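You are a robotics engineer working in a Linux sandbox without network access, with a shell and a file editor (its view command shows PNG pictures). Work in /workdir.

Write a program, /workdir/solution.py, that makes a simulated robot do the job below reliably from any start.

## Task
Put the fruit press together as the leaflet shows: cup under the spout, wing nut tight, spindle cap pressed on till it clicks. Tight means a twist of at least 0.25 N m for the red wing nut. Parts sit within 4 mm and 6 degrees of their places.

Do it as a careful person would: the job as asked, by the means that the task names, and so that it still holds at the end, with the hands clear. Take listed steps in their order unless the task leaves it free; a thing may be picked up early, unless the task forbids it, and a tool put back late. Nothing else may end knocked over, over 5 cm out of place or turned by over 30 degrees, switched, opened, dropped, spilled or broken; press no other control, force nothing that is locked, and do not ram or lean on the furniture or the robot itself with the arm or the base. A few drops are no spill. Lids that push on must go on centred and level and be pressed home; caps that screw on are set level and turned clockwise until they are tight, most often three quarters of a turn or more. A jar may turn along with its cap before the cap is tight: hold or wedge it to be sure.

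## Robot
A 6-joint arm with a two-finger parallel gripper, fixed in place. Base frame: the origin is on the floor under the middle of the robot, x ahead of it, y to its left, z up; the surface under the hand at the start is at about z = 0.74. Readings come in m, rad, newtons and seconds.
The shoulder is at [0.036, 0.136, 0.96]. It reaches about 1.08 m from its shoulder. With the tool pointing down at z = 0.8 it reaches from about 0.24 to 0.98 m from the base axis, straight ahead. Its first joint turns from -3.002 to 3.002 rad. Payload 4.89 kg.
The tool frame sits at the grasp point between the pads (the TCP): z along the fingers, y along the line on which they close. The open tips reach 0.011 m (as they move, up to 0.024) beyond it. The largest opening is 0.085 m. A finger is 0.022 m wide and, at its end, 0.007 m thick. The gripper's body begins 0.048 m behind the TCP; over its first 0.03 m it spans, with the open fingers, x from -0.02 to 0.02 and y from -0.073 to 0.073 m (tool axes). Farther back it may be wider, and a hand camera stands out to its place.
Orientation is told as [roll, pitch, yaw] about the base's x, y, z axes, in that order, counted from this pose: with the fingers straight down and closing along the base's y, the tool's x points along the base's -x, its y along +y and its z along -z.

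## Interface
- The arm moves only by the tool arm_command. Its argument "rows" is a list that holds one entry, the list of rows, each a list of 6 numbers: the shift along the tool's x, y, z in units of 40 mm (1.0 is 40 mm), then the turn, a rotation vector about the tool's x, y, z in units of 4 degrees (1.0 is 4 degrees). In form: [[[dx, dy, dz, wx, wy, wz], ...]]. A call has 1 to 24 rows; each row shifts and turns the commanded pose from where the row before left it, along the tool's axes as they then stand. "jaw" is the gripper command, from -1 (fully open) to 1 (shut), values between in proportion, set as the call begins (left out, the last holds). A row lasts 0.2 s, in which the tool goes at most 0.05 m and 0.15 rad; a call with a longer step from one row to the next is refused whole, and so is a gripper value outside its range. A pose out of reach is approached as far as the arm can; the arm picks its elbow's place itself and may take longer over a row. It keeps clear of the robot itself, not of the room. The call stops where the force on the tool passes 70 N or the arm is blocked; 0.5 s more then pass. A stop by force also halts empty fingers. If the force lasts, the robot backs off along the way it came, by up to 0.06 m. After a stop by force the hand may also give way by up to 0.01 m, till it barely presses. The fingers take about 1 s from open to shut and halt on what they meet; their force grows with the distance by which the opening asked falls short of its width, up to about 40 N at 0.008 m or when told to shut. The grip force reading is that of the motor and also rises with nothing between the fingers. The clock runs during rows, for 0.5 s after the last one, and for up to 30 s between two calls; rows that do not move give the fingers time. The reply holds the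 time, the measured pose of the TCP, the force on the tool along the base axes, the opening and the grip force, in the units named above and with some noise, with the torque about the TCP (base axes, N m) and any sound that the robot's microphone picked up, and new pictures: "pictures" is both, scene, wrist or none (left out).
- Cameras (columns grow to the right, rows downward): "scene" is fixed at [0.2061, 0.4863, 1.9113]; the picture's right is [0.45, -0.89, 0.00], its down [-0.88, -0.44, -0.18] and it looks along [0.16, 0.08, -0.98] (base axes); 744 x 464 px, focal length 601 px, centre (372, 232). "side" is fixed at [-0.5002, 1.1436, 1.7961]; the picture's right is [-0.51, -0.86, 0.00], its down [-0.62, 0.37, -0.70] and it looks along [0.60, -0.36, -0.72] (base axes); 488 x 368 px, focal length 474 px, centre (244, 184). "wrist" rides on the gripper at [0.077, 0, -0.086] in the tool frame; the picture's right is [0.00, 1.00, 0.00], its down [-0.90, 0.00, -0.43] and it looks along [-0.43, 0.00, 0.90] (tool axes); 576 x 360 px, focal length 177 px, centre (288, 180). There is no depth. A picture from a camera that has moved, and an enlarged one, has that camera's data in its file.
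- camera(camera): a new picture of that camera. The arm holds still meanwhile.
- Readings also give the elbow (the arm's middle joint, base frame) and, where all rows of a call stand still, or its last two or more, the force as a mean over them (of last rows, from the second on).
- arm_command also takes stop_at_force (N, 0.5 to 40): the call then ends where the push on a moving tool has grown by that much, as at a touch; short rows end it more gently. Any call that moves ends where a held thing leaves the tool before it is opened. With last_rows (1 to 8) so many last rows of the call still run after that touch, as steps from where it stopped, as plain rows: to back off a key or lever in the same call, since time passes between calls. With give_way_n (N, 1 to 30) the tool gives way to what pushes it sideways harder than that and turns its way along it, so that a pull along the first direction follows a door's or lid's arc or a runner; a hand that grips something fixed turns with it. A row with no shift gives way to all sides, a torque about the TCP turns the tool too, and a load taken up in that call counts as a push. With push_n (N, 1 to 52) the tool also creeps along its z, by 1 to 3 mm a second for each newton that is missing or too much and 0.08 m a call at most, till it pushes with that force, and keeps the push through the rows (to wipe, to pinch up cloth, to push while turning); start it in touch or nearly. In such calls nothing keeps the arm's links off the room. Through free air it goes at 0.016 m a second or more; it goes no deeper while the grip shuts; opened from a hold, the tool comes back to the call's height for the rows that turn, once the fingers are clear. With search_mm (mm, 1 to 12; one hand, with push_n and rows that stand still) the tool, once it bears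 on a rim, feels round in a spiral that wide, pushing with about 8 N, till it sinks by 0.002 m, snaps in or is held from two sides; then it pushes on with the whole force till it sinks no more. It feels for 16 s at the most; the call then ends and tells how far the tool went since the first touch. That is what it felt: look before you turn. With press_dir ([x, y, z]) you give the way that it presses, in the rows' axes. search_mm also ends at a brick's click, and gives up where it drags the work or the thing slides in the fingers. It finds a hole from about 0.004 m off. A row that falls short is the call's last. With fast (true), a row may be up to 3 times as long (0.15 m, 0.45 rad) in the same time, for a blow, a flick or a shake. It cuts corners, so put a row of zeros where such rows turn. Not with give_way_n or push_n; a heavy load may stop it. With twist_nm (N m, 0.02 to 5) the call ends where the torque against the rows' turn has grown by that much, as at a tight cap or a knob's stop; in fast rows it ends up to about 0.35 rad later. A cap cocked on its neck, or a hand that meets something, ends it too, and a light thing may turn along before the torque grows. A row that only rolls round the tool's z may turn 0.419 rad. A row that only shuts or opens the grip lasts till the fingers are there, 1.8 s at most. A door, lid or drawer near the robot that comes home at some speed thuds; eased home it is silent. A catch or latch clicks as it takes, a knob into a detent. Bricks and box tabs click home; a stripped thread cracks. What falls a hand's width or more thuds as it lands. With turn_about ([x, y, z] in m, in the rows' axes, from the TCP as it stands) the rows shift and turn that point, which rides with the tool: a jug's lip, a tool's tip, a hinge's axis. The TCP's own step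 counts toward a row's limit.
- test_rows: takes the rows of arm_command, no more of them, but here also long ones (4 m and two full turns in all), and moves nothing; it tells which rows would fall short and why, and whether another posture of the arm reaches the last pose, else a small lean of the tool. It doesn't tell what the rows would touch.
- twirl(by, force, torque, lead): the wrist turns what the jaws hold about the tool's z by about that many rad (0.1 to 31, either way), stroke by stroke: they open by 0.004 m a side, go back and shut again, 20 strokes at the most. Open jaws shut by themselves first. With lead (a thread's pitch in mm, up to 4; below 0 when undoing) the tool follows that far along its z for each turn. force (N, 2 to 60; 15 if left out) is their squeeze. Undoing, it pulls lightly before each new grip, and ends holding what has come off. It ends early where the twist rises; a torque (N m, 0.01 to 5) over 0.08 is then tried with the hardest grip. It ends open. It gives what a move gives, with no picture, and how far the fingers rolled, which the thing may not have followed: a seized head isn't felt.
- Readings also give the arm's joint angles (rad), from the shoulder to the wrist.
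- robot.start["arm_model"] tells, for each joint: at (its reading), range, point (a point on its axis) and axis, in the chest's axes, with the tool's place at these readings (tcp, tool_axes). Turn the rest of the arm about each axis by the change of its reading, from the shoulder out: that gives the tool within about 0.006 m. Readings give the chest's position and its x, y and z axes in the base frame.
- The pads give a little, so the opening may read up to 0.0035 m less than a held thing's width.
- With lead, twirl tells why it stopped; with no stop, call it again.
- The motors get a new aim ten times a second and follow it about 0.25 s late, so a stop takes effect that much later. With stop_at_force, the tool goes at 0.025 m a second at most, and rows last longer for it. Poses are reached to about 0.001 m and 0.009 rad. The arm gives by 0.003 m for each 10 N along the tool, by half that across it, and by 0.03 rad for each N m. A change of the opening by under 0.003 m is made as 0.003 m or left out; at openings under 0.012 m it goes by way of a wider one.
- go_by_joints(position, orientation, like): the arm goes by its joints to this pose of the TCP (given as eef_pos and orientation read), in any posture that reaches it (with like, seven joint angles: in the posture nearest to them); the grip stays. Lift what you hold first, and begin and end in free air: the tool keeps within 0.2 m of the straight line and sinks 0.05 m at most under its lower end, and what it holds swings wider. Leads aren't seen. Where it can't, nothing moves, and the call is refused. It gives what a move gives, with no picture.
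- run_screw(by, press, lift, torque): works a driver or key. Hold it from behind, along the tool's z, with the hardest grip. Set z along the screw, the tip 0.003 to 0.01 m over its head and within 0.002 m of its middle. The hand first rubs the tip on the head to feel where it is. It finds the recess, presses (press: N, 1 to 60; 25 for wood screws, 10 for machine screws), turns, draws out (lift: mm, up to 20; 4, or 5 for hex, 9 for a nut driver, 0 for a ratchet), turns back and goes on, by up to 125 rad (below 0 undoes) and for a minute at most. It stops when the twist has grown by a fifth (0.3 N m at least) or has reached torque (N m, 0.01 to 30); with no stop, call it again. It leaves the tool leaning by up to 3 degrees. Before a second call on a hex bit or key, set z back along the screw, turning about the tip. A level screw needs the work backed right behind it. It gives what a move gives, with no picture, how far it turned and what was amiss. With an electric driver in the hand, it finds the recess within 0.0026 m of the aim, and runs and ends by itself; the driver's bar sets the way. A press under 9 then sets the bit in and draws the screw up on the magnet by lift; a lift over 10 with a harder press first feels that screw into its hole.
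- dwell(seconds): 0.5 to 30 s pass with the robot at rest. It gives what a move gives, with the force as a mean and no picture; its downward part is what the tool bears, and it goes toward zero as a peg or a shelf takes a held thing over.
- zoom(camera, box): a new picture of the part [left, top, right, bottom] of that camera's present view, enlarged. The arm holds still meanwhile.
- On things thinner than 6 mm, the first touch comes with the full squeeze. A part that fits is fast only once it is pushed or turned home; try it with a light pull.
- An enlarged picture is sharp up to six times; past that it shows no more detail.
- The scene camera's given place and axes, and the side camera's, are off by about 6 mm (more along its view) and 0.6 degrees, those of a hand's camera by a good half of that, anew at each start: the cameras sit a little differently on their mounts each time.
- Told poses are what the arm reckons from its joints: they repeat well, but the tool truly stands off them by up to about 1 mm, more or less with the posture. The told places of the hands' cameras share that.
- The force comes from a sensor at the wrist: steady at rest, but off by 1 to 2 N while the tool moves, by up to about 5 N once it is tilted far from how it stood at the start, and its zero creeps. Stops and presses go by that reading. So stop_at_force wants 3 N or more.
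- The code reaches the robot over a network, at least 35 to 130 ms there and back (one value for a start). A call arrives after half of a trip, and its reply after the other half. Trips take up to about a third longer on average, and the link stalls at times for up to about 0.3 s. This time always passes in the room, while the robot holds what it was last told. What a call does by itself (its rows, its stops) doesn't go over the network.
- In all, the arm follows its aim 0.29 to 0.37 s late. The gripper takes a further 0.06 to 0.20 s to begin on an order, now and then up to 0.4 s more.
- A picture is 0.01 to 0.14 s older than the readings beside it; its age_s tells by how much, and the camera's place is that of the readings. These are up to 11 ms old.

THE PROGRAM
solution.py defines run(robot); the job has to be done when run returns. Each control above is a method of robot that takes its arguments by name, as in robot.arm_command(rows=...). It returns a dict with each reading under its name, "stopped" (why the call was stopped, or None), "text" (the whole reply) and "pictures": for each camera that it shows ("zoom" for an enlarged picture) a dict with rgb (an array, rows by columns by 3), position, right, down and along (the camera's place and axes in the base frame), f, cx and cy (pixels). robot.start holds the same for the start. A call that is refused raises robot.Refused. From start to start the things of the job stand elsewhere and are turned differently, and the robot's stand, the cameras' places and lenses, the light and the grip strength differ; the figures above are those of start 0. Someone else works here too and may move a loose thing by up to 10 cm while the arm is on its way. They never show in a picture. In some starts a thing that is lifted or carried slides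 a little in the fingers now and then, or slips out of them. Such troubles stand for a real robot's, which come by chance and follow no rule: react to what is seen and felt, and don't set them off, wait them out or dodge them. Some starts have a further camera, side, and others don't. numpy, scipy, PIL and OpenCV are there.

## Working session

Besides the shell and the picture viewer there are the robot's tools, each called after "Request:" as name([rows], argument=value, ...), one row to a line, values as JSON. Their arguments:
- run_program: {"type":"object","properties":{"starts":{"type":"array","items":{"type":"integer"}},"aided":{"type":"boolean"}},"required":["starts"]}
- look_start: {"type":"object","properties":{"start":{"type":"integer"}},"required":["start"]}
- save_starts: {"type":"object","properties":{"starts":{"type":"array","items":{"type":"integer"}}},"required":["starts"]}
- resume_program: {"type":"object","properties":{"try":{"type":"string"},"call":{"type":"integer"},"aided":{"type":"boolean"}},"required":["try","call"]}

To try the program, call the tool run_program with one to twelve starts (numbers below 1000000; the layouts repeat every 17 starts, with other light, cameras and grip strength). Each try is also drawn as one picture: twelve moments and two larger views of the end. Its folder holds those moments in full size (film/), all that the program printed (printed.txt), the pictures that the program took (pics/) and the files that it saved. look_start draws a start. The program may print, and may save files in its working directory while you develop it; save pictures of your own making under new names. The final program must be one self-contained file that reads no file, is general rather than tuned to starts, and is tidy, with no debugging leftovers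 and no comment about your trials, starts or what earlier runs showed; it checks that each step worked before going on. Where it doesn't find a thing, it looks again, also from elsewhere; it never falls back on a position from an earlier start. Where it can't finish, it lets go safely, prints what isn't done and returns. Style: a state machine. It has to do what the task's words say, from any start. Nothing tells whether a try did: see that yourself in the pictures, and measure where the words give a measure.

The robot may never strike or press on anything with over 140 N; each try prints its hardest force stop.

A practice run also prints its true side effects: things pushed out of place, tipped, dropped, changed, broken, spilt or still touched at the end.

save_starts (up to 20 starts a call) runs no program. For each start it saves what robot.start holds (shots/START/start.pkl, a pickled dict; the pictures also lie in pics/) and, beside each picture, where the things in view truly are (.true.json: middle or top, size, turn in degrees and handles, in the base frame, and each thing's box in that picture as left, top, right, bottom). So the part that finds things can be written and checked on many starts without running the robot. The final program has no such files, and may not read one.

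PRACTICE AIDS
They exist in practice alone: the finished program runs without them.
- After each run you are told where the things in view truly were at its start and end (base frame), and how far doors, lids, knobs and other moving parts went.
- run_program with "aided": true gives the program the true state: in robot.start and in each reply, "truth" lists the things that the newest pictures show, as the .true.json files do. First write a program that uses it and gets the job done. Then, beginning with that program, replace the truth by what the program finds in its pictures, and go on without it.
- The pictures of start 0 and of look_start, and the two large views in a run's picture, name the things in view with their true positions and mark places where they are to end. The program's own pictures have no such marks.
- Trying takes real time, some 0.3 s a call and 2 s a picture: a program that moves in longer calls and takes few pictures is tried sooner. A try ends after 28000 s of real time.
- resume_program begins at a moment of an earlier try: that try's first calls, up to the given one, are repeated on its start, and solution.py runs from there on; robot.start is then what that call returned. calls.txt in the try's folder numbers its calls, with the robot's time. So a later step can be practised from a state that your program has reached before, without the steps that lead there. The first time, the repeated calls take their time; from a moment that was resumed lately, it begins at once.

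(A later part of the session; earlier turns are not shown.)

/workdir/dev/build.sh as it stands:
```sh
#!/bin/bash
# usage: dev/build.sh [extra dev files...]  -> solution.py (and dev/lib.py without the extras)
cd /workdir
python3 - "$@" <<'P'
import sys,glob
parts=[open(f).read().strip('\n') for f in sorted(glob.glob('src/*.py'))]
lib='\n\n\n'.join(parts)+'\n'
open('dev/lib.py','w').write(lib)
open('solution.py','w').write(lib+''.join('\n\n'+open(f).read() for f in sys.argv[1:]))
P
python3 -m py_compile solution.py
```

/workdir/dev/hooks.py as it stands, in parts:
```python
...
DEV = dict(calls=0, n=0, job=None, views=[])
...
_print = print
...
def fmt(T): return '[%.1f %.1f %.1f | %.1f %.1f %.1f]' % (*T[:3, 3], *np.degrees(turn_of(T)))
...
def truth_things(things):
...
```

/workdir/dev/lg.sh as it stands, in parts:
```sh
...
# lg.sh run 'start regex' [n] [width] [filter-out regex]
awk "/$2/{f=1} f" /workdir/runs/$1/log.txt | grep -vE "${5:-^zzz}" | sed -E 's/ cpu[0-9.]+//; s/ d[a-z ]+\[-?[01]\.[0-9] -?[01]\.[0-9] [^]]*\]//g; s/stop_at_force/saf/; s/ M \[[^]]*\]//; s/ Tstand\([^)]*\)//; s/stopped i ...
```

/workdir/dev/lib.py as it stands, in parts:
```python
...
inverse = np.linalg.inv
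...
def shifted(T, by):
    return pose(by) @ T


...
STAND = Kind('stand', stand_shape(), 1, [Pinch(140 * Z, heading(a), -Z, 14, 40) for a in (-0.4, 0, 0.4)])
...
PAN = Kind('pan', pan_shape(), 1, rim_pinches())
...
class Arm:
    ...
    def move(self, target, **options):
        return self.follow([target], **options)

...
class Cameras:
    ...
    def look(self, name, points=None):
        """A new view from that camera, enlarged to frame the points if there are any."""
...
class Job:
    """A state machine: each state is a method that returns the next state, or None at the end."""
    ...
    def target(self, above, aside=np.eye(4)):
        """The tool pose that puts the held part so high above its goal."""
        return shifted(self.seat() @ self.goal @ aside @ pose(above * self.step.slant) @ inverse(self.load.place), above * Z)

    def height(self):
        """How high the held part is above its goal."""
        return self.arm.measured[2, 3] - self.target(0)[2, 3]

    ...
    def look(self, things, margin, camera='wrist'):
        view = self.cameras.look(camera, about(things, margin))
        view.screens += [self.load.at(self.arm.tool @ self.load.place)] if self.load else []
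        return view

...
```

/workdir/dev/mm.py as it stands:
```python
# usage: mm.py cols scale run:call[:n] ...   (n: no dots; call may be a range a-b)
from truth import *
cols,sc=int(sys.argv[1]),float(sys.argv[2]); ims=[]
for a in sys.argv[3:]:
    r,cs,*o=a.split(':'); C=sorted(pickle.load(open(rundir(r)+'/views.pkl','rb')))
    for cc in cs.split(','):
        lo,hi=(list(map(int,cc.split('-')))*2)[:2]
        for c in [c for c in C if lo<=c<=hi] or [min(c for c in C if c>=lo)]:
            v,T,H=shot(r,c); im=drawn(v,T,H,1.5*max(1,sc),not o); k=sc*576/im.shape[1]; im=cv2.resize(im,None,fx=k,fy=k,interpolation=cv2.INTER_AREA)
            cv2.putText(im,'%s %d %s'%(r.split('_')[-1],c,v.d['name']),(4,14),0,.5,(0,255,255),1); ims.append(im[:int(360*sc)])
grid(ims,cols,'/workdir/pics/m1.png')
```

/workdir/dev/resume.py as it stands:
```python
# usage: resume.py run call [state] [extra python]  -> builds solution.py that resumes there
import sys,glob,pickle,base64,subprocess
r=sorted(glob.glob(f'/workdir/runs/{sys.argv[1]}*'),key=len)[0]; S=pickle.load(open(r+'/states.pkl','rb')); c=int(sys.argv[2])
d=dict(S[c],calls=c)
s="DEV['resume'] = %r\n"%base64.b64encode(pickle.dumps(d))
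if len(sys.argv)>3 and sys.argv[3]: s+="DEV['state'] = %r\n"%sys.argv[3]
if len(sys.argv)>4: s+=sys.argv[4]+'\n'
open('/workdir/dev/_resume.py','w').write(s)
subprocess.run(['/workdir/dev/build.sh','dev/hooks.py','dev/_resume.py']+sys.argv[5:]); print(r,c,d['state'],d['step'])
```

```bash
cd /workdir && for s in 102 103; do echo == $s; awk '/^pan CHOOSE/{p=1} /^cage CHOOSE/{p=0} p' runs/019_start$s/log.txt | cut -c1-200 | head -70; done
```

```text
== 102
pan CHOOSE #37-37 cpu0.2 pitch 15 tip [61.4  44.61  6.5 ] roll 1.6/-1.4
   #38 t100.3 jaw=0.47 z113.9 F [-0.3, 0.2, -0.4] M [-0.05, -0.07, -0.04] w22.9/0N 
pan APPROACH #37-41 cpu0.3 pan:0.64 dpan[1.2 -2.6 -0.0 | 0.0 0.0 0.5] Tstand(-1.1 -0.2 -0.2 0 t0) Tpan(-0.6 0.0 -0.0 -0 t0)
pan AIM #41-43 cpu0.2 pan:0.61 dpan[-0.4 0.2 0.0 | 0.0 0.0 -0.8] Tstand(-1.1 -0.2 -0.2 0 t0) Tpan(-0.2 0.1 -0.0 -1 t0)
   #45 t113.9 stop_at_force=4.00 z31.0 F [-1.2, -1.2, 0.8] M [0.16, -0.14, 0.06] w22.3/0N 
   #46 t115.5 jaw=1.00 z31.0 F [-0.9, -1.0, 0.8] M [-0.08, -0.05, 0.08] w3.1/29N 
pan GRASP #43-47 cpu0.0
   centre 0.56 [0.8 -0.9 -0.0 | 0.0 -0.0 0.0]
pan CARRY #47-50 cpu0.2 dstand[0.8 -0.9 -0.0 | 0.0 -0.0 0.0] Tstand(-1.3 -1.4 -0.2 0 t0) Tpan(0.2 -1.1 1.8 0 t2)
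pan ALIGN #50-52 cpu2.1 slide[0.6 0.0 -1.6 | -0.9 0.1 1.5] Tstand(-1.3 -1.4 -0.2 0 t0) Tpan(-0.5 0.2 -0.2 -1 t1)
   #53 t132.5 stop_at_force=5.00 z215.1 F [-0.5, -0.6, -2.2] M [-0.06, -0.31, 0.03] w3.1/28N 
   #55 t136.2 stop_at_force=5.00 z192.7 F [0.6, -1.3, -2.8] M [-0.02, -0.2, 0.08] w3.1/28N stopped in row 14: touch STOP
   short 82.9 [0.0 0.0 0.0 | 0.0 0.0 0.0]
   #57 t139.7 stop_at_force=5.00 z192.3 F [2.4, -1.5, -3.0] M [-0.04, -0.27, 0.06] w3.1/28N stopped in row 7: touch STOP
   short 82.5 [0.9 0.0 0.0 | 0.0 0.0 0.0]
   #59 t143.7 stop_at_force=5.00 z187.2 F [2.5, -0.7, -2.1] M [0.0, -0.3, -0.01] w3.7/29N stopped in row 9: touch STOP
   short 77.4 [1.6 0.3 0.0 | 0.0 0.0 0.0]
   #61 t150.6 stop_at_force=5.00 z152.5 F [0.2, -1.1, -2.2] M [-0.01, -0.3, 0.03] w3.7/29N 
   #63 t156.0 stop_at_force=5.00 z117.6 F [-0.2, 0.4, -1.4] M [-0.04, -0.05, -0.03] w2.8/28N stopped in row 23: touch STOP
   short 7.8 [2.2 0.8 0.0 | 0.0 0.0 0.0]
   #65 t159.4 stop_at_force=5.00 z117.7 F [-0.4, 0.3, -1.2] M [-0.02, -0.08, -0.04] w2.8/28N stopped in row 6: touch STOP
   short 7.9 [3.1 0.8 0.0 | 0.0 0.0 0.0]
   #67 t162.7 stop_at_force=5.00 z117.6 F [-1.0, -0.4, -1.6] M [0.11, -0.14, -0.11] w2.8/28N stopped in row 5: touch STOP
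   short 7.8 [2.2 1.7 0.0 | 0.0 0.0 0.0]
   #69 t166.2 stop_at_force=5.00 z117.9 F [0.6, 0.7, -1.7] M [0.07, -0.1, -0.13] w2.8/29N stopped in row 6: touch STOP
   short 8.1 [2.2 -0.1 0.0 | 0.0 0.0 0.0]
   #71 t169.6 stop_at_force=5.00 z118.2 F [2.8, 0.6, -1.9] M [0.06, -0.2, -0.13] w2.8/29N stopped in row 6: touch STOP
   short 8.4 [1.3 0.8 0.0 | 0.0 0.0 0.0]
   #73 t173.0 stop_at_force=5.00 z117.8 F [0.4, -0.2, -2.0] M [0.05, -0.12, -0.13] w2.8/29N stopped in row 6: touch STOP
   short 8.0 [1.8 1.5 0.0 | 0.0 0.0 0.0]
   #75 t176.2 stop_at_force=5.00 z118.6 F [0.1, -1.5, -4.2] M [0.08, -0.11, -0.3] w3.1/28N stopped in row 5: touch STOP
   short 8.8 [1.8 1.5 0.0 | 0.0 0.0 1.0]
   #77 t179.8 stop_at_force=5.00 z117.9 F [-0.9, 0.2, -1.7] M [-0.08, -0.12, -0.05] w2.8/29N stopped in row 7: touch STOP
   short 8.1 [1.8 1.5 0.0 | 0.0 0.0 -1.0]
   #79 t183.2 stop_at_force=5.00 z117.9 F [-0.4, 0.5, -1.3] M [0.1, -0.07, -0.08] w2.8/28N stopped in row 6: touch STOP
   short 8.1 [3.6 1.5 0.0 | 0.0 0.0 0.0]
   #81 t186.5 stop_at_force=5.00 z118.4 F [-3.0, -1.9, -0.4] M [0.02, 0.01, -0.07] w2.8/29N stopped in row 5: touch STOP
   short 8.6 [1.8 3.3 0.0 | 0.0 0.0 0.0]
   #83 t189.5 stop_at_force=5.00 z120.9 F [-2.7, -4.2, -1.3] M [-0.06, -0.02, -0.14] w3.1/29N stopped in row 4: touch STOP
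   short 11.1 [1.6 2.6 0.0 | 0.0 0.0 0.0]
   #85 t192.4 stop_at_force=5.00 z124.2 F [-3.8, -4.8, -2.6] M [-0.07, -0.02, -0.11] w3.1/28N stopped in row 3: touch STOP
   short 14.4 [1.9 1.5 0.0 | 0.0 0.0 0.0]
   #87 t195.4 stop_at_force=5.00 z127.1 F [-2.0, -1.7, -3.2] M [-0.05, -0.18, -0.05] w3.1/29N stopped in row 4: touch STOP
   short 17.3 [2.1 0.1 0.0 | 0.0 0.0 0.0]
   #89 t199.9 stop_at_force=5.00 z117.9 F [-0.4, 0.0, -0.1] M [0.13, -0.17, -0.06] w2.8/28N stopped in row 11: touch STOP
   short 8.1 [2.1 -0.4 0.0 | 0.0 0.0 0.0]
   #91 t203.1 stop_at_force=5.00 z122.7 F [1.0, 0.3, -2.0] M [-0.02, -0.13, -0.03] w2.8/28N stopped in row 4: touch STOP
   short 12.9 [2.1 -2.2 0.0 | 0.0 0.0 0.0]
   #93 t206.4 stop_at_force=5.00 z124.2 F [1.9, 0.5, -2.4] M [0.0, -0.25, -0.13] w3.1/28N stopped in row 5: touch STOP
   short 14.4 [0.3 -0.4 0.0 | 0.0 0.0 0.0]
   #95 t209.7 stop_at_force=5.00 z125.4 F [-0.1, -0.1, -2.4] M [0.0, -0.13, -0.03] w3.1/28N stopped in row 5: touch STOP
   short 15.6 [0.6 0.2 0.0 | 0.0 0.0 0.0]
   #97 t212.9 stop_at_force=5.00 z130.6 F [2.2, -0.3, -2.7] M [0.03, -0.28, -0.08] w3.1/29N stopped in row 4: touch STOP
   short 20.8 [0.6 0.2 0.0 | 0.0 0.0 2.1]
   #99 t216.1 stop_at_force=5.00 z131.9 F [2.3, -0.6, -3.3] M [0.01, -0.35, -0.01] w3.7/29N stopped in row 5: touch STOP
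   short 22.1 [1.0 0.6 0.0 | 0.0 0.0 2.1]
   #101 t219.5 stop_at_force=5.00 z131.2 F [2.3, -0.8, -2.2] M [0.07, -0.34, -0.08] w3.7/29N stopped in row 6: touch STOP
   short 21.4 [1.6 1.1 0.0 | 0.0 0.0 2.1]
   #103 t223.1 stop_at_force=5.00 z130.2 F [2.4, -0.1, -2.8] M [0.05, -0.25, -0.13] w3.1/29N stopped in row 7: touch STOP
   short 20.4 [2.2 1.5 0.0 | 0.0 0.0 2.1]
   #105 t226.4 stop_at_force=5.00 z131.3 F [-0.9, 0.2, 0.2] M [-0.06, -0.22, -0.04] w3.1/29N stopped in row 5: touch STOP
   short 21.5 [2.7 2.0 0.0 | 0.0 0.0 2.1]
   #106 t228.1 z168.5 F [-0.5, -0.5, -0.3] M [0.09, -0.07, -0.03] w0.0/26N stopped in row 6: the held thing left the tool; the commanded pose is now the measured one STOP
pan INSERT #52-106 cpu0.4 Tstand(-1.3 -1.4 -0.2 0 t0)
pan RECOVER #106-106 cpu0.0
   #107 t229.5 jaw=0.47 z168.3 F [-0.8, -0.4, -0.5] M [0.09, -0.1, -0.04] w22.9/0N 
pan RELEASE #106-107 cpu0.0
   check 0.52 [1.1 1.5 6.1 | 1.4 -5.5 0.3]
pan CHECK #107-108 cpu1.5 pan:0.52,0.52,0.51,0.33 dpan[1.1 1.5 6.1 | 1.4 -5.5 0.3] Tstand(-1.3 -1.4 -0.2 0 t0) Tpan(0.7 -1.1 9.9 -3 t6)
   #111 t245.7 jaw=0.47 z238.5 F [-0.7, -0.5, 0.5] M [0.09, -0.11, 0.04] w22.9/0N 
== 103
pan CHOOSE #37-37 cpu0.3 pitch -0 tip [-44.61  61.4    6.5 ] roll -1.1/0.1
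   #38 t97.9 jaw=0.47 z113.8 F [0.2, -0.5, 0.6] M [0.07, 0.06, -0.01] w22.5/0N 
pan APPROACH #37-40 cpu0.4 pan:0.75 wing nut:0.76 cap:0.78 dpan[0.1 2.8 -0.0 | 0.0 -0.0 -1.4] dwing nut[-6.3 3.6 0.0 | 0.0 0.0 -0.9] dcap[-3.4 -4.1 -0.0 | 0.0 0.0 -0.0] Tstand(-2.2 0.8 -0.2 -1 t0) Tpa
pan AIM #40-42 cpu0.2 pan:0.63 dpan[-0.5 -0.7 0.0 | 0.0 -0.0 0.4] Tstand(-2.2 0.8 -0.2 -1 t0) Tpan(1.8 -1.0 0.0 -1 t0)
   #44 t108.2 stop_at_force=4.00 z29.4 F [0.6, 0.2, 1.4] M [-0.04, 0.11, 0.04] w22.5/0N 
   #45 t109.5 jaw=1.00 z29.5 F [0.8, 1.2, 2.0] M [-0.2, 0.31, 0.04] w3.3/23N 
pan GRASP #42-46 cpu0.0
   centre 0.61 [-0.6 -0.8 0.0 | 0.0 0.0 -0.0]
pan CARRY #46-49 cpu0.1 dstand[-0.6 -0.8 0.0 | 0.0 0.0 -0.0] Tstand(-2.0 -0.1 -0.2 -1 t0) Tpan(-0.1 -0.3 -0.2 -0 t1)
pan ALIGN #49-51 cpu1.7 slide[0.1 -0.2 -1.4 | 0.1 -0.0 1.2] Tstand(-2.0 -0.1 -0.2 -1 t0) Tpan(-0.4 -3.1 0.8 -1 t0)
   #52 t123.6 stop_at_force=5.00 z222.3 F [1.6, -1.5, -2.7] M [0.01, 0.39, -0.09] w3.3/22N stopped in row 19: touch STOP
   short 113.6 [0.0 0.0 0.0 | 0.0 0.0 0.0]
   #54 t127.0 stop_at_force=5.00 z223.3 F [2.2, -5.0, 0.9] M [0.02, 0.24, -0.32] w3.3/22N stopped in row 7: touch STOP
   short 114.6 [0.9 0.0 0.0 | 0.0 0.0 0.0]
   #56 t130.3 stop_at_force=5.00 z221.6 F [4.1, -2.5, -1.5] M [0.04, 0.4, -0.16] w3.3/23N stopped in row 6: touch STOP
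   short 112.9 [0.1 -1.1 0.0 | 0.0 0.0 0.0]
   #58 t133.5 stop_at_force=5.00 z220.6 F [4.1, -2.7, -1.9] M [0.02, 0.36, -0.18] w3.3/23N stopped in row 6: touch STOP
   short 111.9 [0.1 -2.2 0.0 | 0.0 0.0 0.0]
   #60 t140.0 stop_at_force=5.00 z189.3 F [0.3, -0.2, -1.5] M [0.04, 0.3, 0.01] w3.3/23N 
   #62 t145.4 stop_at_force=5.00 z151.9 F [-2.6, -1.2, -0.1] M [0.05, 0.45, -0.03] w3.3/23N 
   #64 t147.1 stop_at_force=5.00 z145.9 F [-2.9, -1.8, -1.9] M [0.11, 0.44, -0.04] w3.3/22N stopped in row 5: touch STOP
   short 37.2 [0.1 -3.3 0.0 | 0.0 0.0 0.0]
   #66 t152.7 stop_at_force=5.00 z123.6 F [0.5, -0.5, -1.5] M [0.15, 0.49, 0.06] w3.3/23N stopped in row 18: touch STOP
   short 14.9 [-0.8 -2.9 0.0 | 0.0 0.0 0.0]
   #68 t157.5 stop_at_force=5.00 z110.1 F [0.6, -1.0, -0.2] M [0.17, 0.37, 0.05] w2.7/23N stopped in row 14: touch STOP
   short 1.4 [0.1 -2.9 0.0 | 0.0 0.0 0.0]
pan INSERT #51-68 cpu0.2 Tstand(-2.0 -0.1 -0.2 -1 t0) Tpan(-0.2 -1.6 2.5 -1 t1)
   #69 t158.7 jaw=0.47 z110.1 F [1.2, -0.5, 1.0] M [0.09, 0.2, 0.02] w22.8/0N 
pan RELEASE #68-70 cpu0.0
   check 0.74 [0.4 -3.5 -0.0 | -0.0 -0.1 -0.4]
pan CHECK #70-71 cpu0.8 pan:0.74,0.74,0.71,0.47 dpan[0.4 -3.5 -0.0 | -0.0 -0.1 -0.4] Tstand(-2.0 -0.1 -0.2 -1 t0) Tpan(-0.4 -2.0 -0.2 -2 t0)
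```

```bash
cd /workdir && ls runs | tr '\n' ' ' && cd dev && python3 mm.py 2 1.4 019_start102:52 019_start103:51 019_start104:74-76 019_start108:63-66 && grep -h -E '^pan (CARRY|ALIGN)' ../runs/01[5-9]*/log.txt | sed -E 's/cpu[0-9.]+//; s/dstand\[[^]]*\]//' | cut -c1-170
```

```text
000_layout2 000_layout5 002_start7 003_start7 004_start4 005_start3 007_start0 007_start1 007_start2 007_start3 007_start4 007_start5 007_start6 007_start7 007_start8 008_start13 009_start13 010_start13 011_start1 011_start10 011_start11 011_start4 012_start12 012_start14 012_start4 013_start12 013_start14 013_start4 014_start4 015_start4 016_start0 016_start1 016_start14 016_start15 016_start16 016_start2 016_start3 016_start5 016_start6 016_start7 016_start8 016_start9 017_start0 017_start1 017_start6 017_start9 018_start40 018_start41 018_start42 018_start43 018_start44 018_start45 018_start46 018_start47 019_start102 019_start103 019_start104 019_start105 019_start106 019_start107 019_start108 019_start109 pan CARRY #45-47  stand:0.50  Tstand(0.3 1.1 -0.1 0 t0) Tpan(0.1 -0.4 1.8 2 t2)
pan ALIGN #47-49  pan:0.31,0.31,0.30,0.30 stand:0.52  Tstand(0.8 0.8 -0.3 0 t0) Tpan(-0.1 -0.0 2.7 1 t3)
pan ALIGN #49-51  pan:0.31,0.30,0.30,0.30 stand:0.53  Tstand(1.0 0.5 -0.4 0 t0) Tpan(-0.3 -1.3 1.6 2 t2)
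pan ALIGN #69-71  pan:0.31,0.31,0.29,0.29 stand:0.50  Tstand(1.0 0.7 -0.4 0 t0) Tpan(0.0 1.0 1.6 1 t3)
pan ALIGN #90-92  pan:0.31,0.31,0.30,0.30 stand:0.48  Tstand(0.9 0.7 -0.3 0 t0) Tpan(-0.1 0.6 2.7 2 t4)
pan ALIGN #111-113  pan:0.31,0.30,0.29,0.29 stand:0.48  Tstand(1.0 0.8 -0.3 0 t0) Tpan(1.2 1.1 2.7 1 t4)
pan ALIGN #132-134  pan:0.29,0.29,0.28,0.28 stand:0.48  Tstand(1.3 0.8 -0.4 0 t0) Tpan(0.1 1.0 3.6 2 t4)
pan ALIGN #153-155  pan:0.30,0.29,0.29,0.29 stand:0.47  Tstand(1.0 0.7 -0.3 0 t0) Tpan(-0.0 0.7 3.7 2 t5)
pan ALIGN #175-177  pan:0.29,0.29,0.29,0.28 stand:0.48  Tstand(0.9 0.9 -0.2 0 t0) Tpan(1.0 0.8 3.8 2 t5)
pan ALIGN #196-198  pan:0.29,0.28,0.27,0.27 stand:0.48  Tstand(1.3 1.2 -0.2 0 t0) Tpan(0.3 2.0 4.8 2 t6)
pan ALIGN #218-220  pan:0.29,0.28,0.27,0.26 stand:0.47  Tstand(1.1 -0.1 -0.2 0 t0) Tpan(1.2 0.8 5.8 2 t6)
pan ALIGN #240-240 
pan CARRY #44-46  stand:0.52  Tstand(1.4 -0.2 0.1 1 t0) Tpan(0.7 0.7 0.7 2 t1)
pan ALIGN #46-48  pan:0.53,0.53,0.53,0.52 stand:0.54  slide[-0.4 0.3 0.1 | 0.3 0.5 0.5] Tstand(1.1 -0.3 0.2 1 t0) Tpan(-0.1 1.4 0.2 1 t0)
pan ALIGN #68-70  pan:0.54,0.53,0.53,0.53 stand:0.51  slide[-0.5 0.0 0.1 | -0.1 0.7 0.2] Tstand(0.9 -0.5 0.4 1 t0) Tpan(1.0 -0.6 0.4 1 t0)
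pan ALIGN #90-92  pan:0.53,0.53,0.53,0.53 stand:0.57  slide[-0.5 -0.0 -0.1 | -0.1 0.6 0.3] Tstand(1.1 -0.2 0.4 1 t0) Tpan(1.4 0.7 1.4 1 t1)
pan ALIGN #112-114  pan:0.55,0.54,0.54,0.54 stand:0.53  slide[-0.9 0.1 -0.6 | 0.1 1.7 0.3] Tstand(1.3 -0.4 0.5 1 t0) Tpan(-0.4 -0.4 1.5 1 t1)
pan ALIGN #132-134  pan:0.54,0.54,0.54,0.53 stand:0.57  slide[-0.0 -0.1 -0.2 | -0.5 0.4 0.1] Tstand(1.2 -0.4 0.5 1 t0) Tpan(0.8 -0.5 3.5 2 t1)
pan ALIGN #152-154  pan:0.54,0.54,0.54,0.53 stand:0.57  slide[-0.5 -0.1 -0.5 | -0.3 1.0 0.4] Tstand(1.5 -0.4 0.6 1 t0) Tpan(1.1 -0.5 1.6 2 t1)
pan ALIGN #172-174  pan:0.51,0.51,0.51,0.50 stand:0.59  slide[-1.7 -0.1 -0.8 | -0.7 3.1 1.0] Tstand(1.6 -0.5 0.5 1 t0) Tpan(0.2 0.4 1.5 2 t0)
pan ALIGN #174-176  pan:0.50,0.50,0.50,0.50 stand:0.58  slide[-0.5 0.1 0.0 | 0.1 0.2 0.3] Tstand(1.5 -0.6 0.5 1 t0) Tpan(-0.3 -0.5 0.5 1 t0)
pan ALIGN #194-196  pan:0.50,0.49,0.49,0.49 stand:0.59  slide[-0.9 -0.1 -0.5 | -0.3 1.3 0.5] Tstand(1.6 -0.5 0.5 1 t0) Tpan(0.2 0.4 1.5 2 t1)
pan ALIGN #214-216  pan:0.50,0.49,0.49,0.49 stand:0.59  slide[-0.7 0.0 -0.2 | -0.1 1.0 0.3] Tstand(1.5 -0.4 0.5 1 t0) Tpan(-0.2 -0.4 1.5 1 t0)
pan ALIGN #234-234 
pan CARRY #77-79  stand:0.54  Tstand(0.4 0.7 0.3 0 t0) Tpan(2.3 1.6 1.7 -2 t1)
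pan ALIGN #79-81  pan:0.68,0.68,0.68,0.68 stand:0.55  slide[0.5 -0.1 -1.0 | -0.2 0.2 -1.5] Tstand(0.2 0.3 0.1 1 t0) Tpan(-0.2 -0.8 2.1 -0 t0)
pan CARRY #44-45 
pan CARRY #64-66  stand:0.56  Tstand(0.6 0.7 0.2 -0 t0) Tpan(-0.0 0.8 -0.0 -1 t0)
pan ALIGN #66-68  pan:0.59,0.59,0.59,0.58 stand:0.60  slide[0.4 -0.0 -2.2 | 0.0 -0.6 -0.8] Tstand(0.6 1.0 0.1 -0 t0) Tpan(0.6 0.5 3.1 -0 t1)
pan CARRY #44-46  stand:0.56  Tstand(-0.1 1.9 0.5 0 t0) Tpan(0.9 0.7 2.0 -1 t1)
pan ALIGN #46-48  pan:0.66 stand:0.58  slide[-0.8 -0.1 1.3 | -0.2 0.0 -0.3] Tstand(0.3 2.3 0.2 0 t0) Tpan(0.7 1.7 0.2 -1 t1)
pan ALIGN #68-70  pan:0.70 stand:0.57  slide[-1.1 0.0 0.2 | -0.1 1.2 -0.5] Tstand(0.5 1.2 0.1 0 t0) Tpan(-0.2 1.4 -0.9 -1 t1)
pan ALIGN #90-92  pan:0.68 stand:0.57  slide[-0.4 0.1 -0.1 | 0.1 0.9 -0.1] Tstand(0.7 1.5 -0.0 0 t0) Tpan(1.1 2.2 -0.0 0 t1)
pan ALIGN #112-114  pan:0.70 stand:0.56  slide[-0.5 -0.1 0.2 | -0.3 0.9 -0.1] Tstand(0.4 1.7 -0.0 0 t0) Tpan(-0.1 1.2 -1.0 0 t0)
pan ALIGN #134-136  pan:0.73 stand:0.57  slide[-0.3 -0.0 0.1 | 0.0 0.2 -0.2] Tstand(0.3 1.6 -0.0 0 t0) Tpan(-0.3 1.2 -1.0 0 t1)
pan ALIGN #156-158  pan:0.71,0.71,0.71,0.71 stand:0.57  slide[0.8 0.0 1.9 | 0.2 0.8 0.9] Tstand(0.5 1.8 -0.0 0 t0) Tpan(0.8 1.5 -1.0 0 t0)
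pan ALIGN #178-180  pan:0.71 stand:0.55  slide[-0.4 0.1 -0.2 | 0.1 0.9 -0.1] Tstand(0.5 1.8 -0.1 0 t0) Tpan(0.9 2.4 -1.1 0 t0)
pan ALIGN #200-202  pan:0.72 stand:0.55  slide[-0.5 -0.1 -0.0 | -0.2 1.0 -0.3] Tstand(0.5 1.9 -0.1 0 t0) Tpan(-0.2 2.5 -1.1 0 t0)
pan CARRY #59-61  stand:0.43  Tstand(-0.5 1.0 -0.0 0 t0) Tpan(-0.8 -0.5 9.3 -4 t3)
pan ALIGN #61-63  pan:0.39,0.38,0.37,0.36 stand:0.46  slide[2.7 -0.3 2.5 | -0.5 -2.8 0.1] Tstand(-0.5 1.2 0.0 1 t0) Tpan(-1.2 -0.7 0.0 -5 t0)
pan ALIGN #63-65  pan:0.40,0.40,0.40,0.39 stand:0.48  slide[0.1 -0.1 -0.0 | -0.1 0.1 0.1] Tstand(-0.5 0.6 -0.2 0 t0) Tpan(-0.8 -0.9 1.8 -6 t0)
pan ALIGN #85-87  pan:0.37,0.37,0.37,0.37 stand:0.44  slide[-0.1 0.1 -0.3 | 0.3 0.5 -0.2] Tstand(-0.4 0.9 -0.3 0 t0) Tpan(-0.5 0.6 2.7 -5 t1)
pan ALIGN #107-109  pan:0.39,0.39,0.39,0.39 stand:0.47  slide[-1.1 0.0 -0.8 | 0.3 2.2 0.0] Tstand(-0.6 1.2 -0.4 0 t0) Tpan(-1.5 0.6 1.6 -6 t1)
pan ALIGN #129-131  pan:0.38,0.38,0.38,0.38 stand:0.48  slide[-0.2 -0.0 -0.1 | -0.1 0.4 -0.1] Tstand(-0.6 1.2 -0.3 0 t0) Tpan(-0.5 0.8 2.7 -6 t1)
pan ALIGN #149-151  pan:0.40,0.40,0.39,0.39 stand:0.47  slide[0.3 -0.0 0.0 | 0.0 -0.1 0.2] Tstand(-0.4 0.9 -0.3 0 t0) Tpan(-1.4 -0.4 2.7 -6 t1)
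pan ALIGN #171-173  pan:0.39,0.39,0.39,0.39 stand:0.45  slide[0.4 -0.0 -0.2 | 0.1 -0.2 0.2] Tstand(-0.5 0.2 -0.3 0 t0) Tpan(-1.5 -0.5 2.7 -7 t1)
pan ALIGN #191-193  pan:0.39,0.39,0.39,0.39 stand:0.47  slide[0.3 -0.1 -0.2 | 0.0 -0.2 0.1] Tstand(-0.4 0.3 -0.3 0 t0) Tpan(-1.3 -0.4 1.7 -7 t1)
pan ALIGN #211-213  pan:0.40,0.40,0.40,0.40 stand:0.45  slide[0.2 -0.1 -0.6 | -0.3 -1.9 0.1] Tstand(-0.6 0.2 -0.3 0 t0) Tpan(-1.6 -0.5 0.7 -7 t0)
pan ALIGN #232-234  pan:0.41,0.41,0.41,0.40 stand:0.46  slide[0.0 -0.0 0.2 | 0.1 -0.2 0.0] Tstand(-0.6 0.5 -0.4 0 t0) Tpan(-1.4 -1.3 1.6 -7 t0)
pan ALIGN #253-253 
pan CARRY #62-65  stand:0.45  Tstand(-0.7 -1.0 0.1 0 t0) Tpan(1.1 0.4 3.9 1 t1)
pan ALIGN #65-67  pan:0.44,0.44,0.44,0.44 stand:0.49  slide[1.8 -0.1 -0.8 | -0.6 -0.7 0.5] Tstand(-0.6 -1.1 0.0 0 t0) Tpan(-1.6 -1.3 2.0 1 t0)
pan CARRY #44-46  stand:0.68  Tstand(-0.5 0.7 -0.2 0 t0) Tpan(-1.5 -0.8 1.7 1 t1)
pan ALIGN #46-48  pan:0.70 stand:0.64  slide[-0.8 -0.0 -0.4 | -0.2 0.4 0.4] Tstand(-0.5 0.7 -0.0 0 t0) Tpan(-0.9 -1.0 2.0 0 t0)
pan ALIGN #67-69  pan:0.71 stand:0.66  slide[0.1 0.0 -0.1 | 0.2 0.2 0.3] Tstand(-0.7 0.8 -0.0 0 t0) Tpan(-1.1 1.2 1.0 0 t0)
pan ALIGN #89-91  pan:0.58,0.58,0.58,0.58 stand:0.69  slide[-0.4 -0.2 1.5 | -0.3 2.5 0.7] Tstand(-0.6 0.3 0.2 0 t0) Tpan(-0.5 -0.4 2.2 3 t1)
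pan ALIGN #91-93  pan:0.61,0.60,0.59,0.58 stand:0.68  slide[0.2 -0.1 0.3 | 0.0 0.2 0.3] Tstand(-0.6 0.6 0.1 0 t0) Tpan(-0.5 -0.1 1.1 3 t0)
pan ALIGN #114-116  pan:0.58,0.58,0.57,0.53 stand:0.62  slide[1.7 0.3 0.2 | 1.1 -2.8 0.9] Tstand(-0.3 0.8 0.1 0 t0) Tpan(-0.3 -0.2 1.1 2 t0)
pan ALIGN #116-118  pan:0.64,0.63,0.59,0.59 stand:0.67  slide[0.5 -0.0 -0.1 | -0.1 -0.1 0.4] Tstand(-0.3 0.9 0.1 0 t0) Tpan(-0.3 -0.1 0.1 2 t0)
pan CARRY #52-54  stand:0.47  Tstand(0.7 1.3 -0.2 -1 t0) Tpan(0.4 1.4 1.9 0 t1)
pan ALIGN #54-56  stand:0.50  slide[0.3 -0.1 -0.3 | 0.7 0.2 0.7] Tstand(1.0 1.0 -0.3 -1 t0) Tpan(0.8 2.0 1.7 0 t1)
pan CARRY #46-48  stand:0.58  Tstand(1.2 -0.5 -0.0 1 t0) Tpan(1.3 0.6 0.6 0 t1)
pan ALIGN #48-50  stand:0.58  slide[-0.8 0.3 0.3 | 0.5 0.5 -0.0] Tstand(1.2 -0.2 0.1 1 t0) Tpan(1.6 -0.5 1.1 -0 t1)
pan CARRY #46-49  stand:0.54  Tstand(-0.5 -0.9 -0.1 -0 t0) Tpan(-0.0 -1.3 -0.7 -0 t0)
pan ALIGN #49-51  stand:0.55  slide[-0.5 0.4 -1.7 | 0.1 0.1 0.4] Tstand(-0.7 -1.0 0.0 0 t0) Tpan(-0.2 0.2 2.0 0 t1)
pan CARRY #59-61  stand:0.67  Tstand(-0.2 0.7 -0.2 0 t0) Tpan(-1.3 0.6 0.3 0 t0)
pan ALIGN #61-63  stand:0.63  slide[0.0 0.1 0.1 | 0.5 -0.0 0.3] Tstand(-0.4 0.6 -0.2 0 t0) Tpan(-1.6 0.9 0.8 0 t0)
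pan CARRY #25-30  stand:0.64  Tstand(0.6 -0.3 -0.0 0 t0) Tpan(1.4 -0.5 -0.0 0 t0)
pan ALIGN #30-32  slide[0.2 0.1 -0.8 | 0.2 0.3 0.0] Tstand(0.6 -0.3 -0.0 0 t0) Tpan(0.7 -0.3 1.0 -1 t1)
pan CARRY #25-30  stand:0.53  Tstand(1.9 2.8 -0.0 0 t0) Tpan(0.8 0.8 -0.0 0 t0)
pan ALIGN #30-32  slide[-0.2 1.2 1.1 | 0.4 -0.0 0.0] Tstand(1.9 2.8 -0.0 0 t0) Tpan(0.8 3.8 -0.0 0 t0)
pan CARRY #25-29  stand:0.63  Tstand(1.1 0.2 -0.0 0 t0) Tpan(1.5 0.4 -0.0 0 t0)
pan ALIGN #29-31  slide[-0.0 0.1 -0.4 | 0.2 0.1 0.1] Tstand(1.1 0.2 -0.0 0 t0) Tpan(0.5 0.4 -0.0 0 t0)
pan CARRY #25-29  stand:0.67  Tstand(-0.3 -0.7 -0.0 0 t0) Tpan(-1.1 -1.3 -0.0 -1 t0)
pan ALIGN #29-31  slide[-0.5 -0.1 -0.6 | 0.2 0.2 -0.0] Tstand(-0.3 -0.7 -0.0 0 t0) Tpan(0.0 -0.5 1.0 0 t0)
pan CARRY #35-40  stand:0.60  Tstand(-0.4 0.1 -0.0 0 t0) Tpan(-0.4 0.8 1.0 0 t0)
pan ALIGN #40-42  slide[0.6 -0.8 -0.3 | 0.1 -0.2 -0.6] Tstand(-0.4 0.1 -0.0 0 t0) Tpan(0.6 -0.2 1.0 0 t0)
pan CARRY #24-28  stand:0.63  Tstand(-1.0 0.1 0.0 -0 t0) Tpan(-1.1 0.6 1.0 -0 t0)
pan ALIGN #28-30  slide[-0.2 0.2 -0.3 | -0.0 0.5 0.1] Tstand(-1.0 0.1 0.0 -0 t0) Tpan(-2.1 0.6 1.0 -0 t0)
pan CARRY #24-28  stand:0.59  Tstand(-2.2 0.5 0.0 0 t0) Tpan(-1.5 0.6 0.0 0 t0)
pan ALIGN #28-30  slide[-0.2 0.0 -0.3 | 0.0 0.0 0.8] Tstand(-2.2 0.5 0.0 0 t0) Tpan(-1.7 -0.1 1.0 -1 t0)
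pan CARRY #47-50   Tstand(-1.3 -1.4 -0.2 0 t0) Tpan(0.2 -1.1 1.8 0 t2)
pan ALIGN #50-52  slide[0.6 0.0 -1.6 | -0.9 0.1 1.5] Tstand(-1.3 -1.4 -0.2 0 t0) Tpan(-0.5 0.2 -0.2 -1 t1)
pan ALIGN #116-118  Tstand(-1.3 -1.4 -0.2 0 t0) Tpan(0.1 -0.1 3.8 -4 t4)
pan CARRY #46-49   Tstand(-2.0 -0.1 -0.2 -1 t0) Tpan(-0.1 -0.3 -0.2 -0 t1)
pan ALIGN #49-51  slide[0.1 -0.2 -1.4 | 0.1 -0.0 1.2] Tstand(-2.0 -0.1 -0.2 -1 t0) Tpan(-0.4 -3.1 0.8 -1 t0)
pan CARRY #71-74   Tstand(-1.2 -1.5 -0.2 1 t0) Tpan(-1.7 -0.2 11.8 1 t2)
pan ALIGN #74-76  slide[-0.5 0.2 3.5 | -2.5 0.2 -0.0] Tstand(-1.2 -1.5 -0.2 1 t0) Tpan(-2.5 1.0 1.8 -0 t0)
pan CARRY #75-78   Tstand(0.2 0.7 0.1 0 t0) Tpan(0.4 -0.8 1.1 0 t0)
pan ALIGN #78-80  slide[2.0 0.2 -1.1 | -0.2 0.4 0.3] Tstand(0.2 0.7 0.1 0 t0) Tpan(-0.6 1.2 2.1 0 t0)
pan CARRY #46-50   Tstand(0.1 -1.2 0.1 -0 t0) Tpan(-0.2 -0.9 0.1 -0 t0)
pan ALIGN #50-52  slide[-0.5 -0.3 -1.0 | 0.1 0.1 0.2] Tstand(0.1 -1.2 0.1 -0 t0) Tpan(-0.2 -0.9 1.1 -0 t0)
pan CARRY #47-50   Tstand(0.8 -0.6 0.1 0 t0) Tpan(0.5 1.2 1.1 0 t0)
pan ALIGN #50-52  slide[0.6 -0.0 0.3 | 0.3 0.1 -0.4] Tstand(0.8 -0.6 0.1 0 t0) Tpan(-0.5 1.2 1.1 0 t1)
pan CARRY #61-65   Tstand(1.4 -0.6 -0.0 0 t0) Tpan(1.2 -0.9 -0.0 0 t1)
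pan ALIGN #65-67  slide[-0.7 0.7 -2.4 | 0.4 0.2 0.1] Tstand(1.4 -0.6 -0.0 0 t0) Tpan(1.2 0.1 2.0 0 t1)
pan CARRY #47-51   Tstand(1.6 -0.1 -0.2 -0 t0) Tpan(-0.1 -1.0 0.8 -0 t0)
pan ALIGN #51-53  slide[-0.9 0.0 -0.1 | 0.2 0.2 0.7] Tstand(1.6 -0.1 -0.2 -0 t0) Tpan(-1.1 -1.0 0.8 -0 t0)
```

View /workdir/pics/m1.png

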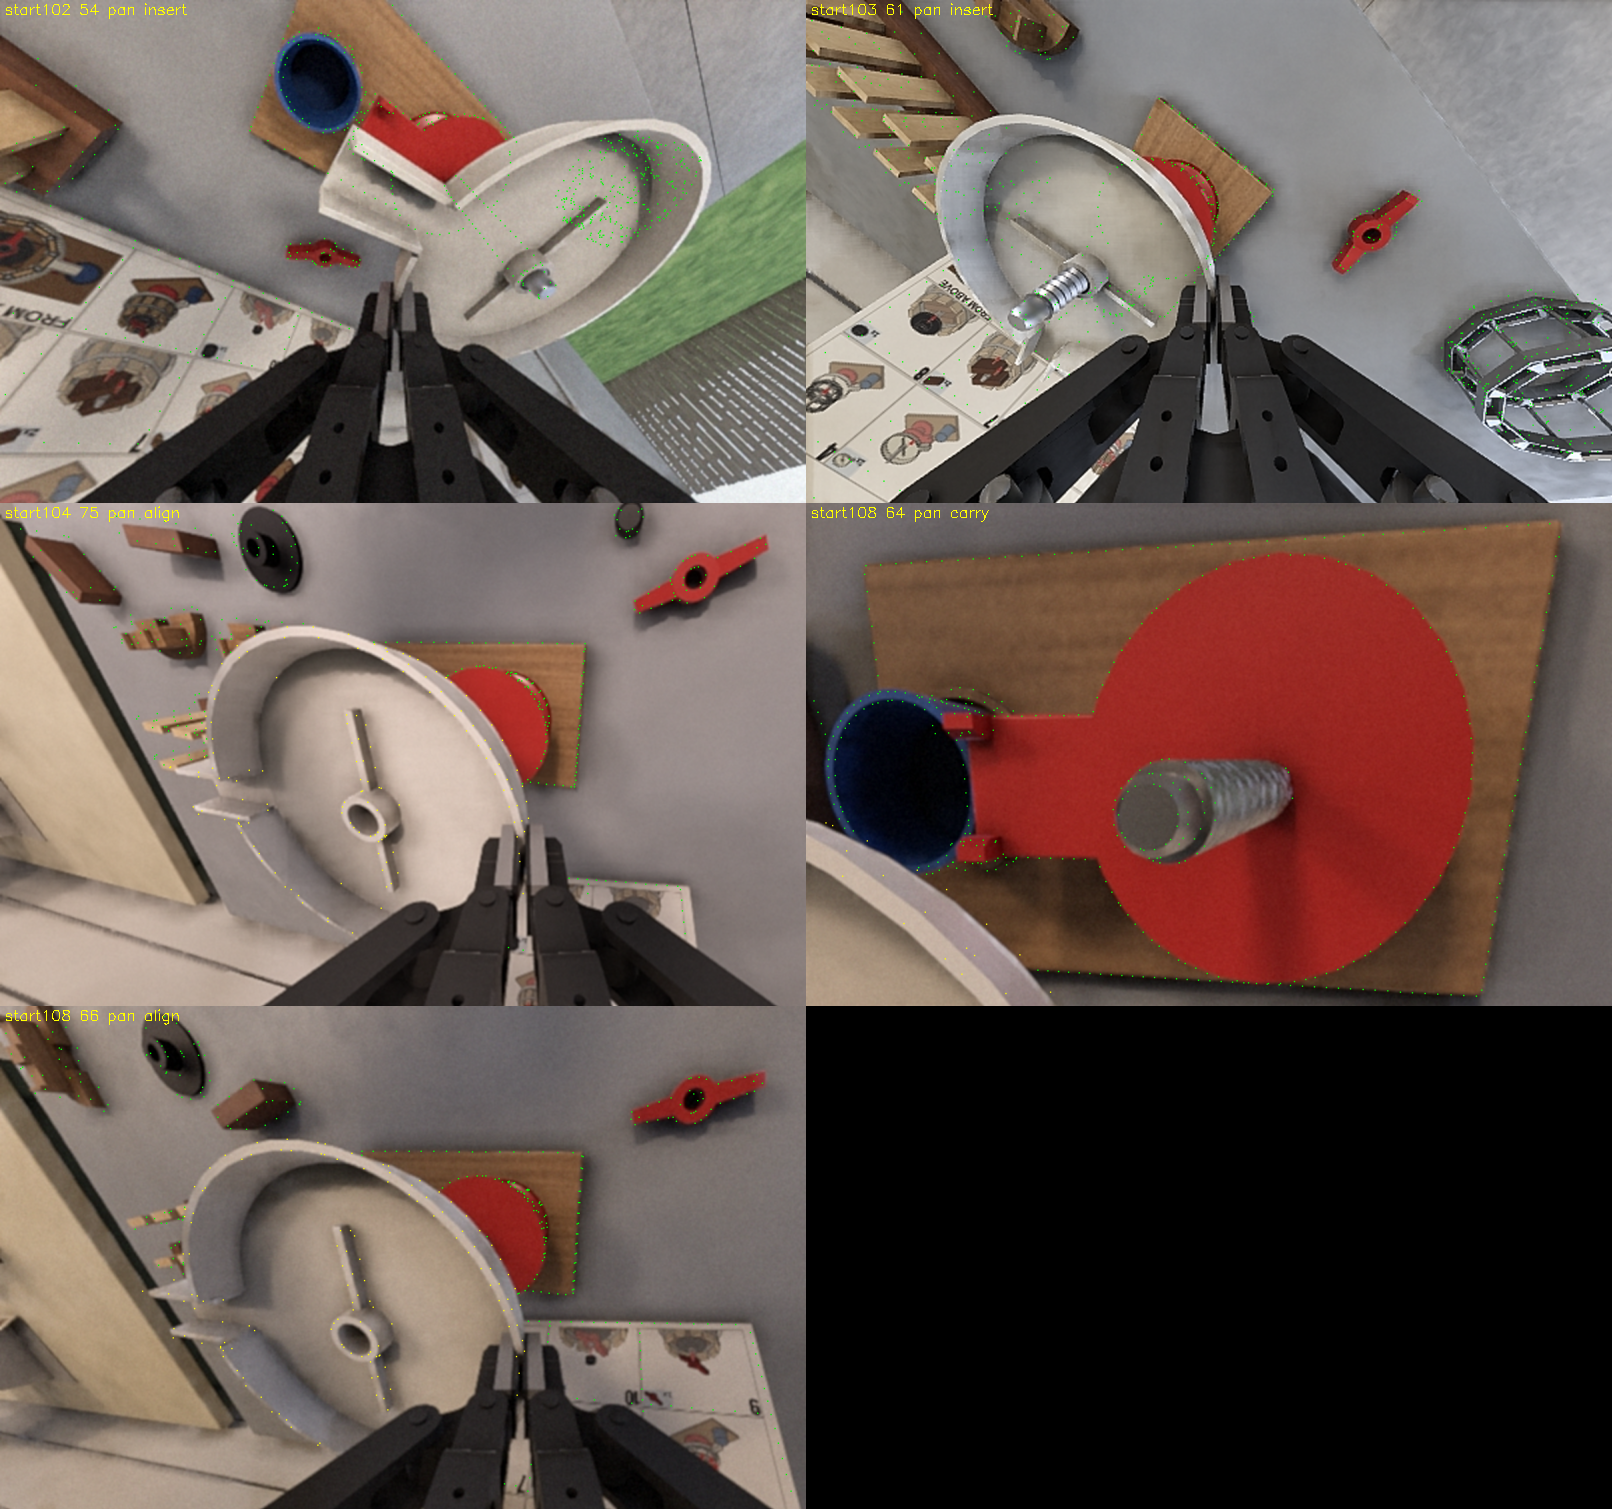

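```bash
cd /workdir && cat > dev/x_gw.py <<'EOF'
def _insert(self):
    arm = self.arm
    def rep(t):
        self.cameras.look('wrist')
        T = [(P, d) for k, P, d in truth_things(DEV['truth']) if k in (PAN, STAND)]
        _print(t, 'short %.1f' % self.height(), fmt(inverse(self.target(self.height())) @ arm.tool), arm.force, arm.torque, arm.reply['stopped'], [(P[:3, 3].round(1).tolist(), d['tilt'], d['yaw']) for P, d in T])
    rep('start')
    for i in range(8):
        h = self.height()
        if h < 3: break
        try:
            ok = arm.move(shifted(arm.tool, -min(GW['leg'], h + 5) * Z), speed=GW['speed'], stop_at_force=GW['stop'], give_way_n=GW['n'])
        except robot_Refused as e:
            _print('refused', e); break
        rep('leg')
    raise SystemExit
robot_Refused = Exception
Job.insert = _insert
GW = dict(leg=50, speed=12, stop=8, n=1.5)
EOF
python3 dev/resume.py 019_start103 51 insert "" dev/x_gw.py; grep -n "^pan INSERT" runs/019_start10[2-8]/log.txt | cut -c1-70
```

```text
/workdir/runs/019_start103 51 insert pan
runs/019_start102/log.txt:86:pan INSERT #52-106 cpu0.4 Tstand(-1.3 -1.
runs/019_start102/log.txt:133:pan INSERT #118-155 cpu0.3 Tstand(-1.3 -
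runs/019_start103/log.txt:49:pan INSERT #51-68 cpu0.2 Tstand(-2.0 -0.1
runs/019_start104/log.txt:77:pan INSERT #76-103 cpu0.2 Tstand(-1.2 -1.
runs/019_start105/log.txt:65:pan INSERT #80-87 cpu0.1 Tstand(0.2 0.7 0
runs/019_start106/log.txt:45:pan INSERT #52-65 cpu0.1 Tstand(0.1 -1.2 
runs/019_start107/log.txt:47:pan INSERT #52-66 cpu0.1 Tstand(0.8 -0.6 
runs/019_start108/log.txt:65:pan INSERT #67-88 cpu0.2 Tstand(1.4 -0.6 
```

Request:
resume_program(try="019_start103", call=51, aided=true)

```text
start 103: the program ran to its end; ended at 134 s after 7 calls; force stops 0; side effects: press pan is still touched; picture: runs/020_start103/film.png
truly, at the start (base frame, m): press stand middle [0.364, 0.713, 0.845], turned 142.0 degrees; blue juice cup middle [0.391, 0.452, 0.766], turned -176.0 degrees; white juice pan middle [0.181, 0.972, 0.751], turned -166.0 degrees; hoop cage middle [-0.041, 0.833, 0.773], turned 71.0 degrees; stave middle [0.547, 0.634, 0.792], turned -55.0 degrees; stave middle [0.573, 0.597, 0.792], turned -55.0 degrees; stave middle [0.599, 0.56, 0.792], turned -55.0 degrees; stave middle [0.625, 0.524, 0.792], turned -55.0 degrees; stave middle [0.651, 0.487, 0.792], turned -55.0 degrees; stave middle [0.586, 0.662, 0.792], turned -55.0 degrees; stave middle [0.612, 0.625, 0.792], turned -55.0 degrees; stave middle [0.638, 0.588, 0.792], turned -55.0 degrees; stave middle [0.664, 0.552, 0.792], turned -55.0 degrees; stave middle [0.69, 0.515, 0.792], turned -55.0 degrees; half-round pressing board middle [0.486, 0.499, 0.761], turned -40.0 degrees; pressing block middle [0.477, 0.318, 0.759], turned -127.0 degrees
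truly, at the end (base frame, m): press stand middle [0.364, 0.713, 0.845], turned 142.0 degrees; blue juice cup middle [0.415, 0.778, 0.782], turned -156.0 degrees; white juice pan middle [0.349, 0.695, 0.833], turned 142.0 degrees; hoop cage middle [-0.041, 0.833, 0.773], turned 71.0 degrees; stave middle [0.547, 0.634, 0.792], turned -55.0 degrees; stave middle [0.573, 0.597, 0.792], turned -55.0 degrees; stave middle [0.599, 0.56, 0.792], turned -55.0 degrees; stave middle [0.625, 0.524, 0.792], turned -55.0 degrees; stave middle [0.651, 0.487, 0.792], turned -55.0 degrees; stave middle [0.586, 0.662, 0.792], turned -55.0 degrees; stave middle [0.612, 0.625, 0.792], turned -55.0 degrees; stave middle [0.638, 0.588, 0.792], turned -55.0 degrees; stave middle [0.664, 0.552, 0.792], turned -55.0 degrees; stave middle [0.69, 0.515, 0.792], turned -55.0 degrees; half-round pressing board middle [0.486, 0.499, 0.761], turned -40.0 degrees; pressing block middle [0.477, 0.318, 0.759], turned -127.0 degrees
start short 141.3 [-0.8 0.2 -0.3 | -0.1 0.1 0.4] [ 0.7  0.2 -1.5] [-0.02  0.39 -0.01] None [([338.1, 679.9, 740.0], 0, 142.0), ([336.6, 682.4, 961.0], 0, 142.0)]
leg short 92.2 [0.8 -1.2 0.3 | 0.6 -0.1 0.5] [ 0.8 -0.2 -1.9] [ 0.    0.39 -0.02] None [([338.1, 679.9, 740.0], 0, 142.0), ([338.6, 680.4, 911.0], 1, 142.0)]
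leg short 42.1 [0.6 -1.3 0.4 | 0.2 -0.5 0.6] [ 0.8 -0.4 -1.4] [0.02 0.41 0.01] None [([338.1, 679.9, 740.0], 0, 142.0), ([338.6, 680.4, 861.0], 1, 142.0)]
leg short 0.2 [1.3 -0.8 -0.0 | 1.0 -0.7 0.7] [ 1.4 -1.4  0.1] [0.12 0.39 0.02] stopped in row 21: the force on the tool changed by as much as was asked; the commanded pose now lies on the row's line, as far along as the tool got [([338.1, 679.9, 740.0], 0, 142.0), ([337.6, 680.4, 818.0], 2, 142.0)]
fitted 1 rss 124
```

```bash
cd /workdir && python3 dev/resume.py 019_start102 52 insert "" dev/x_gw.py
```

```text
/workdir/runs/019_start102 52 insert pan
```

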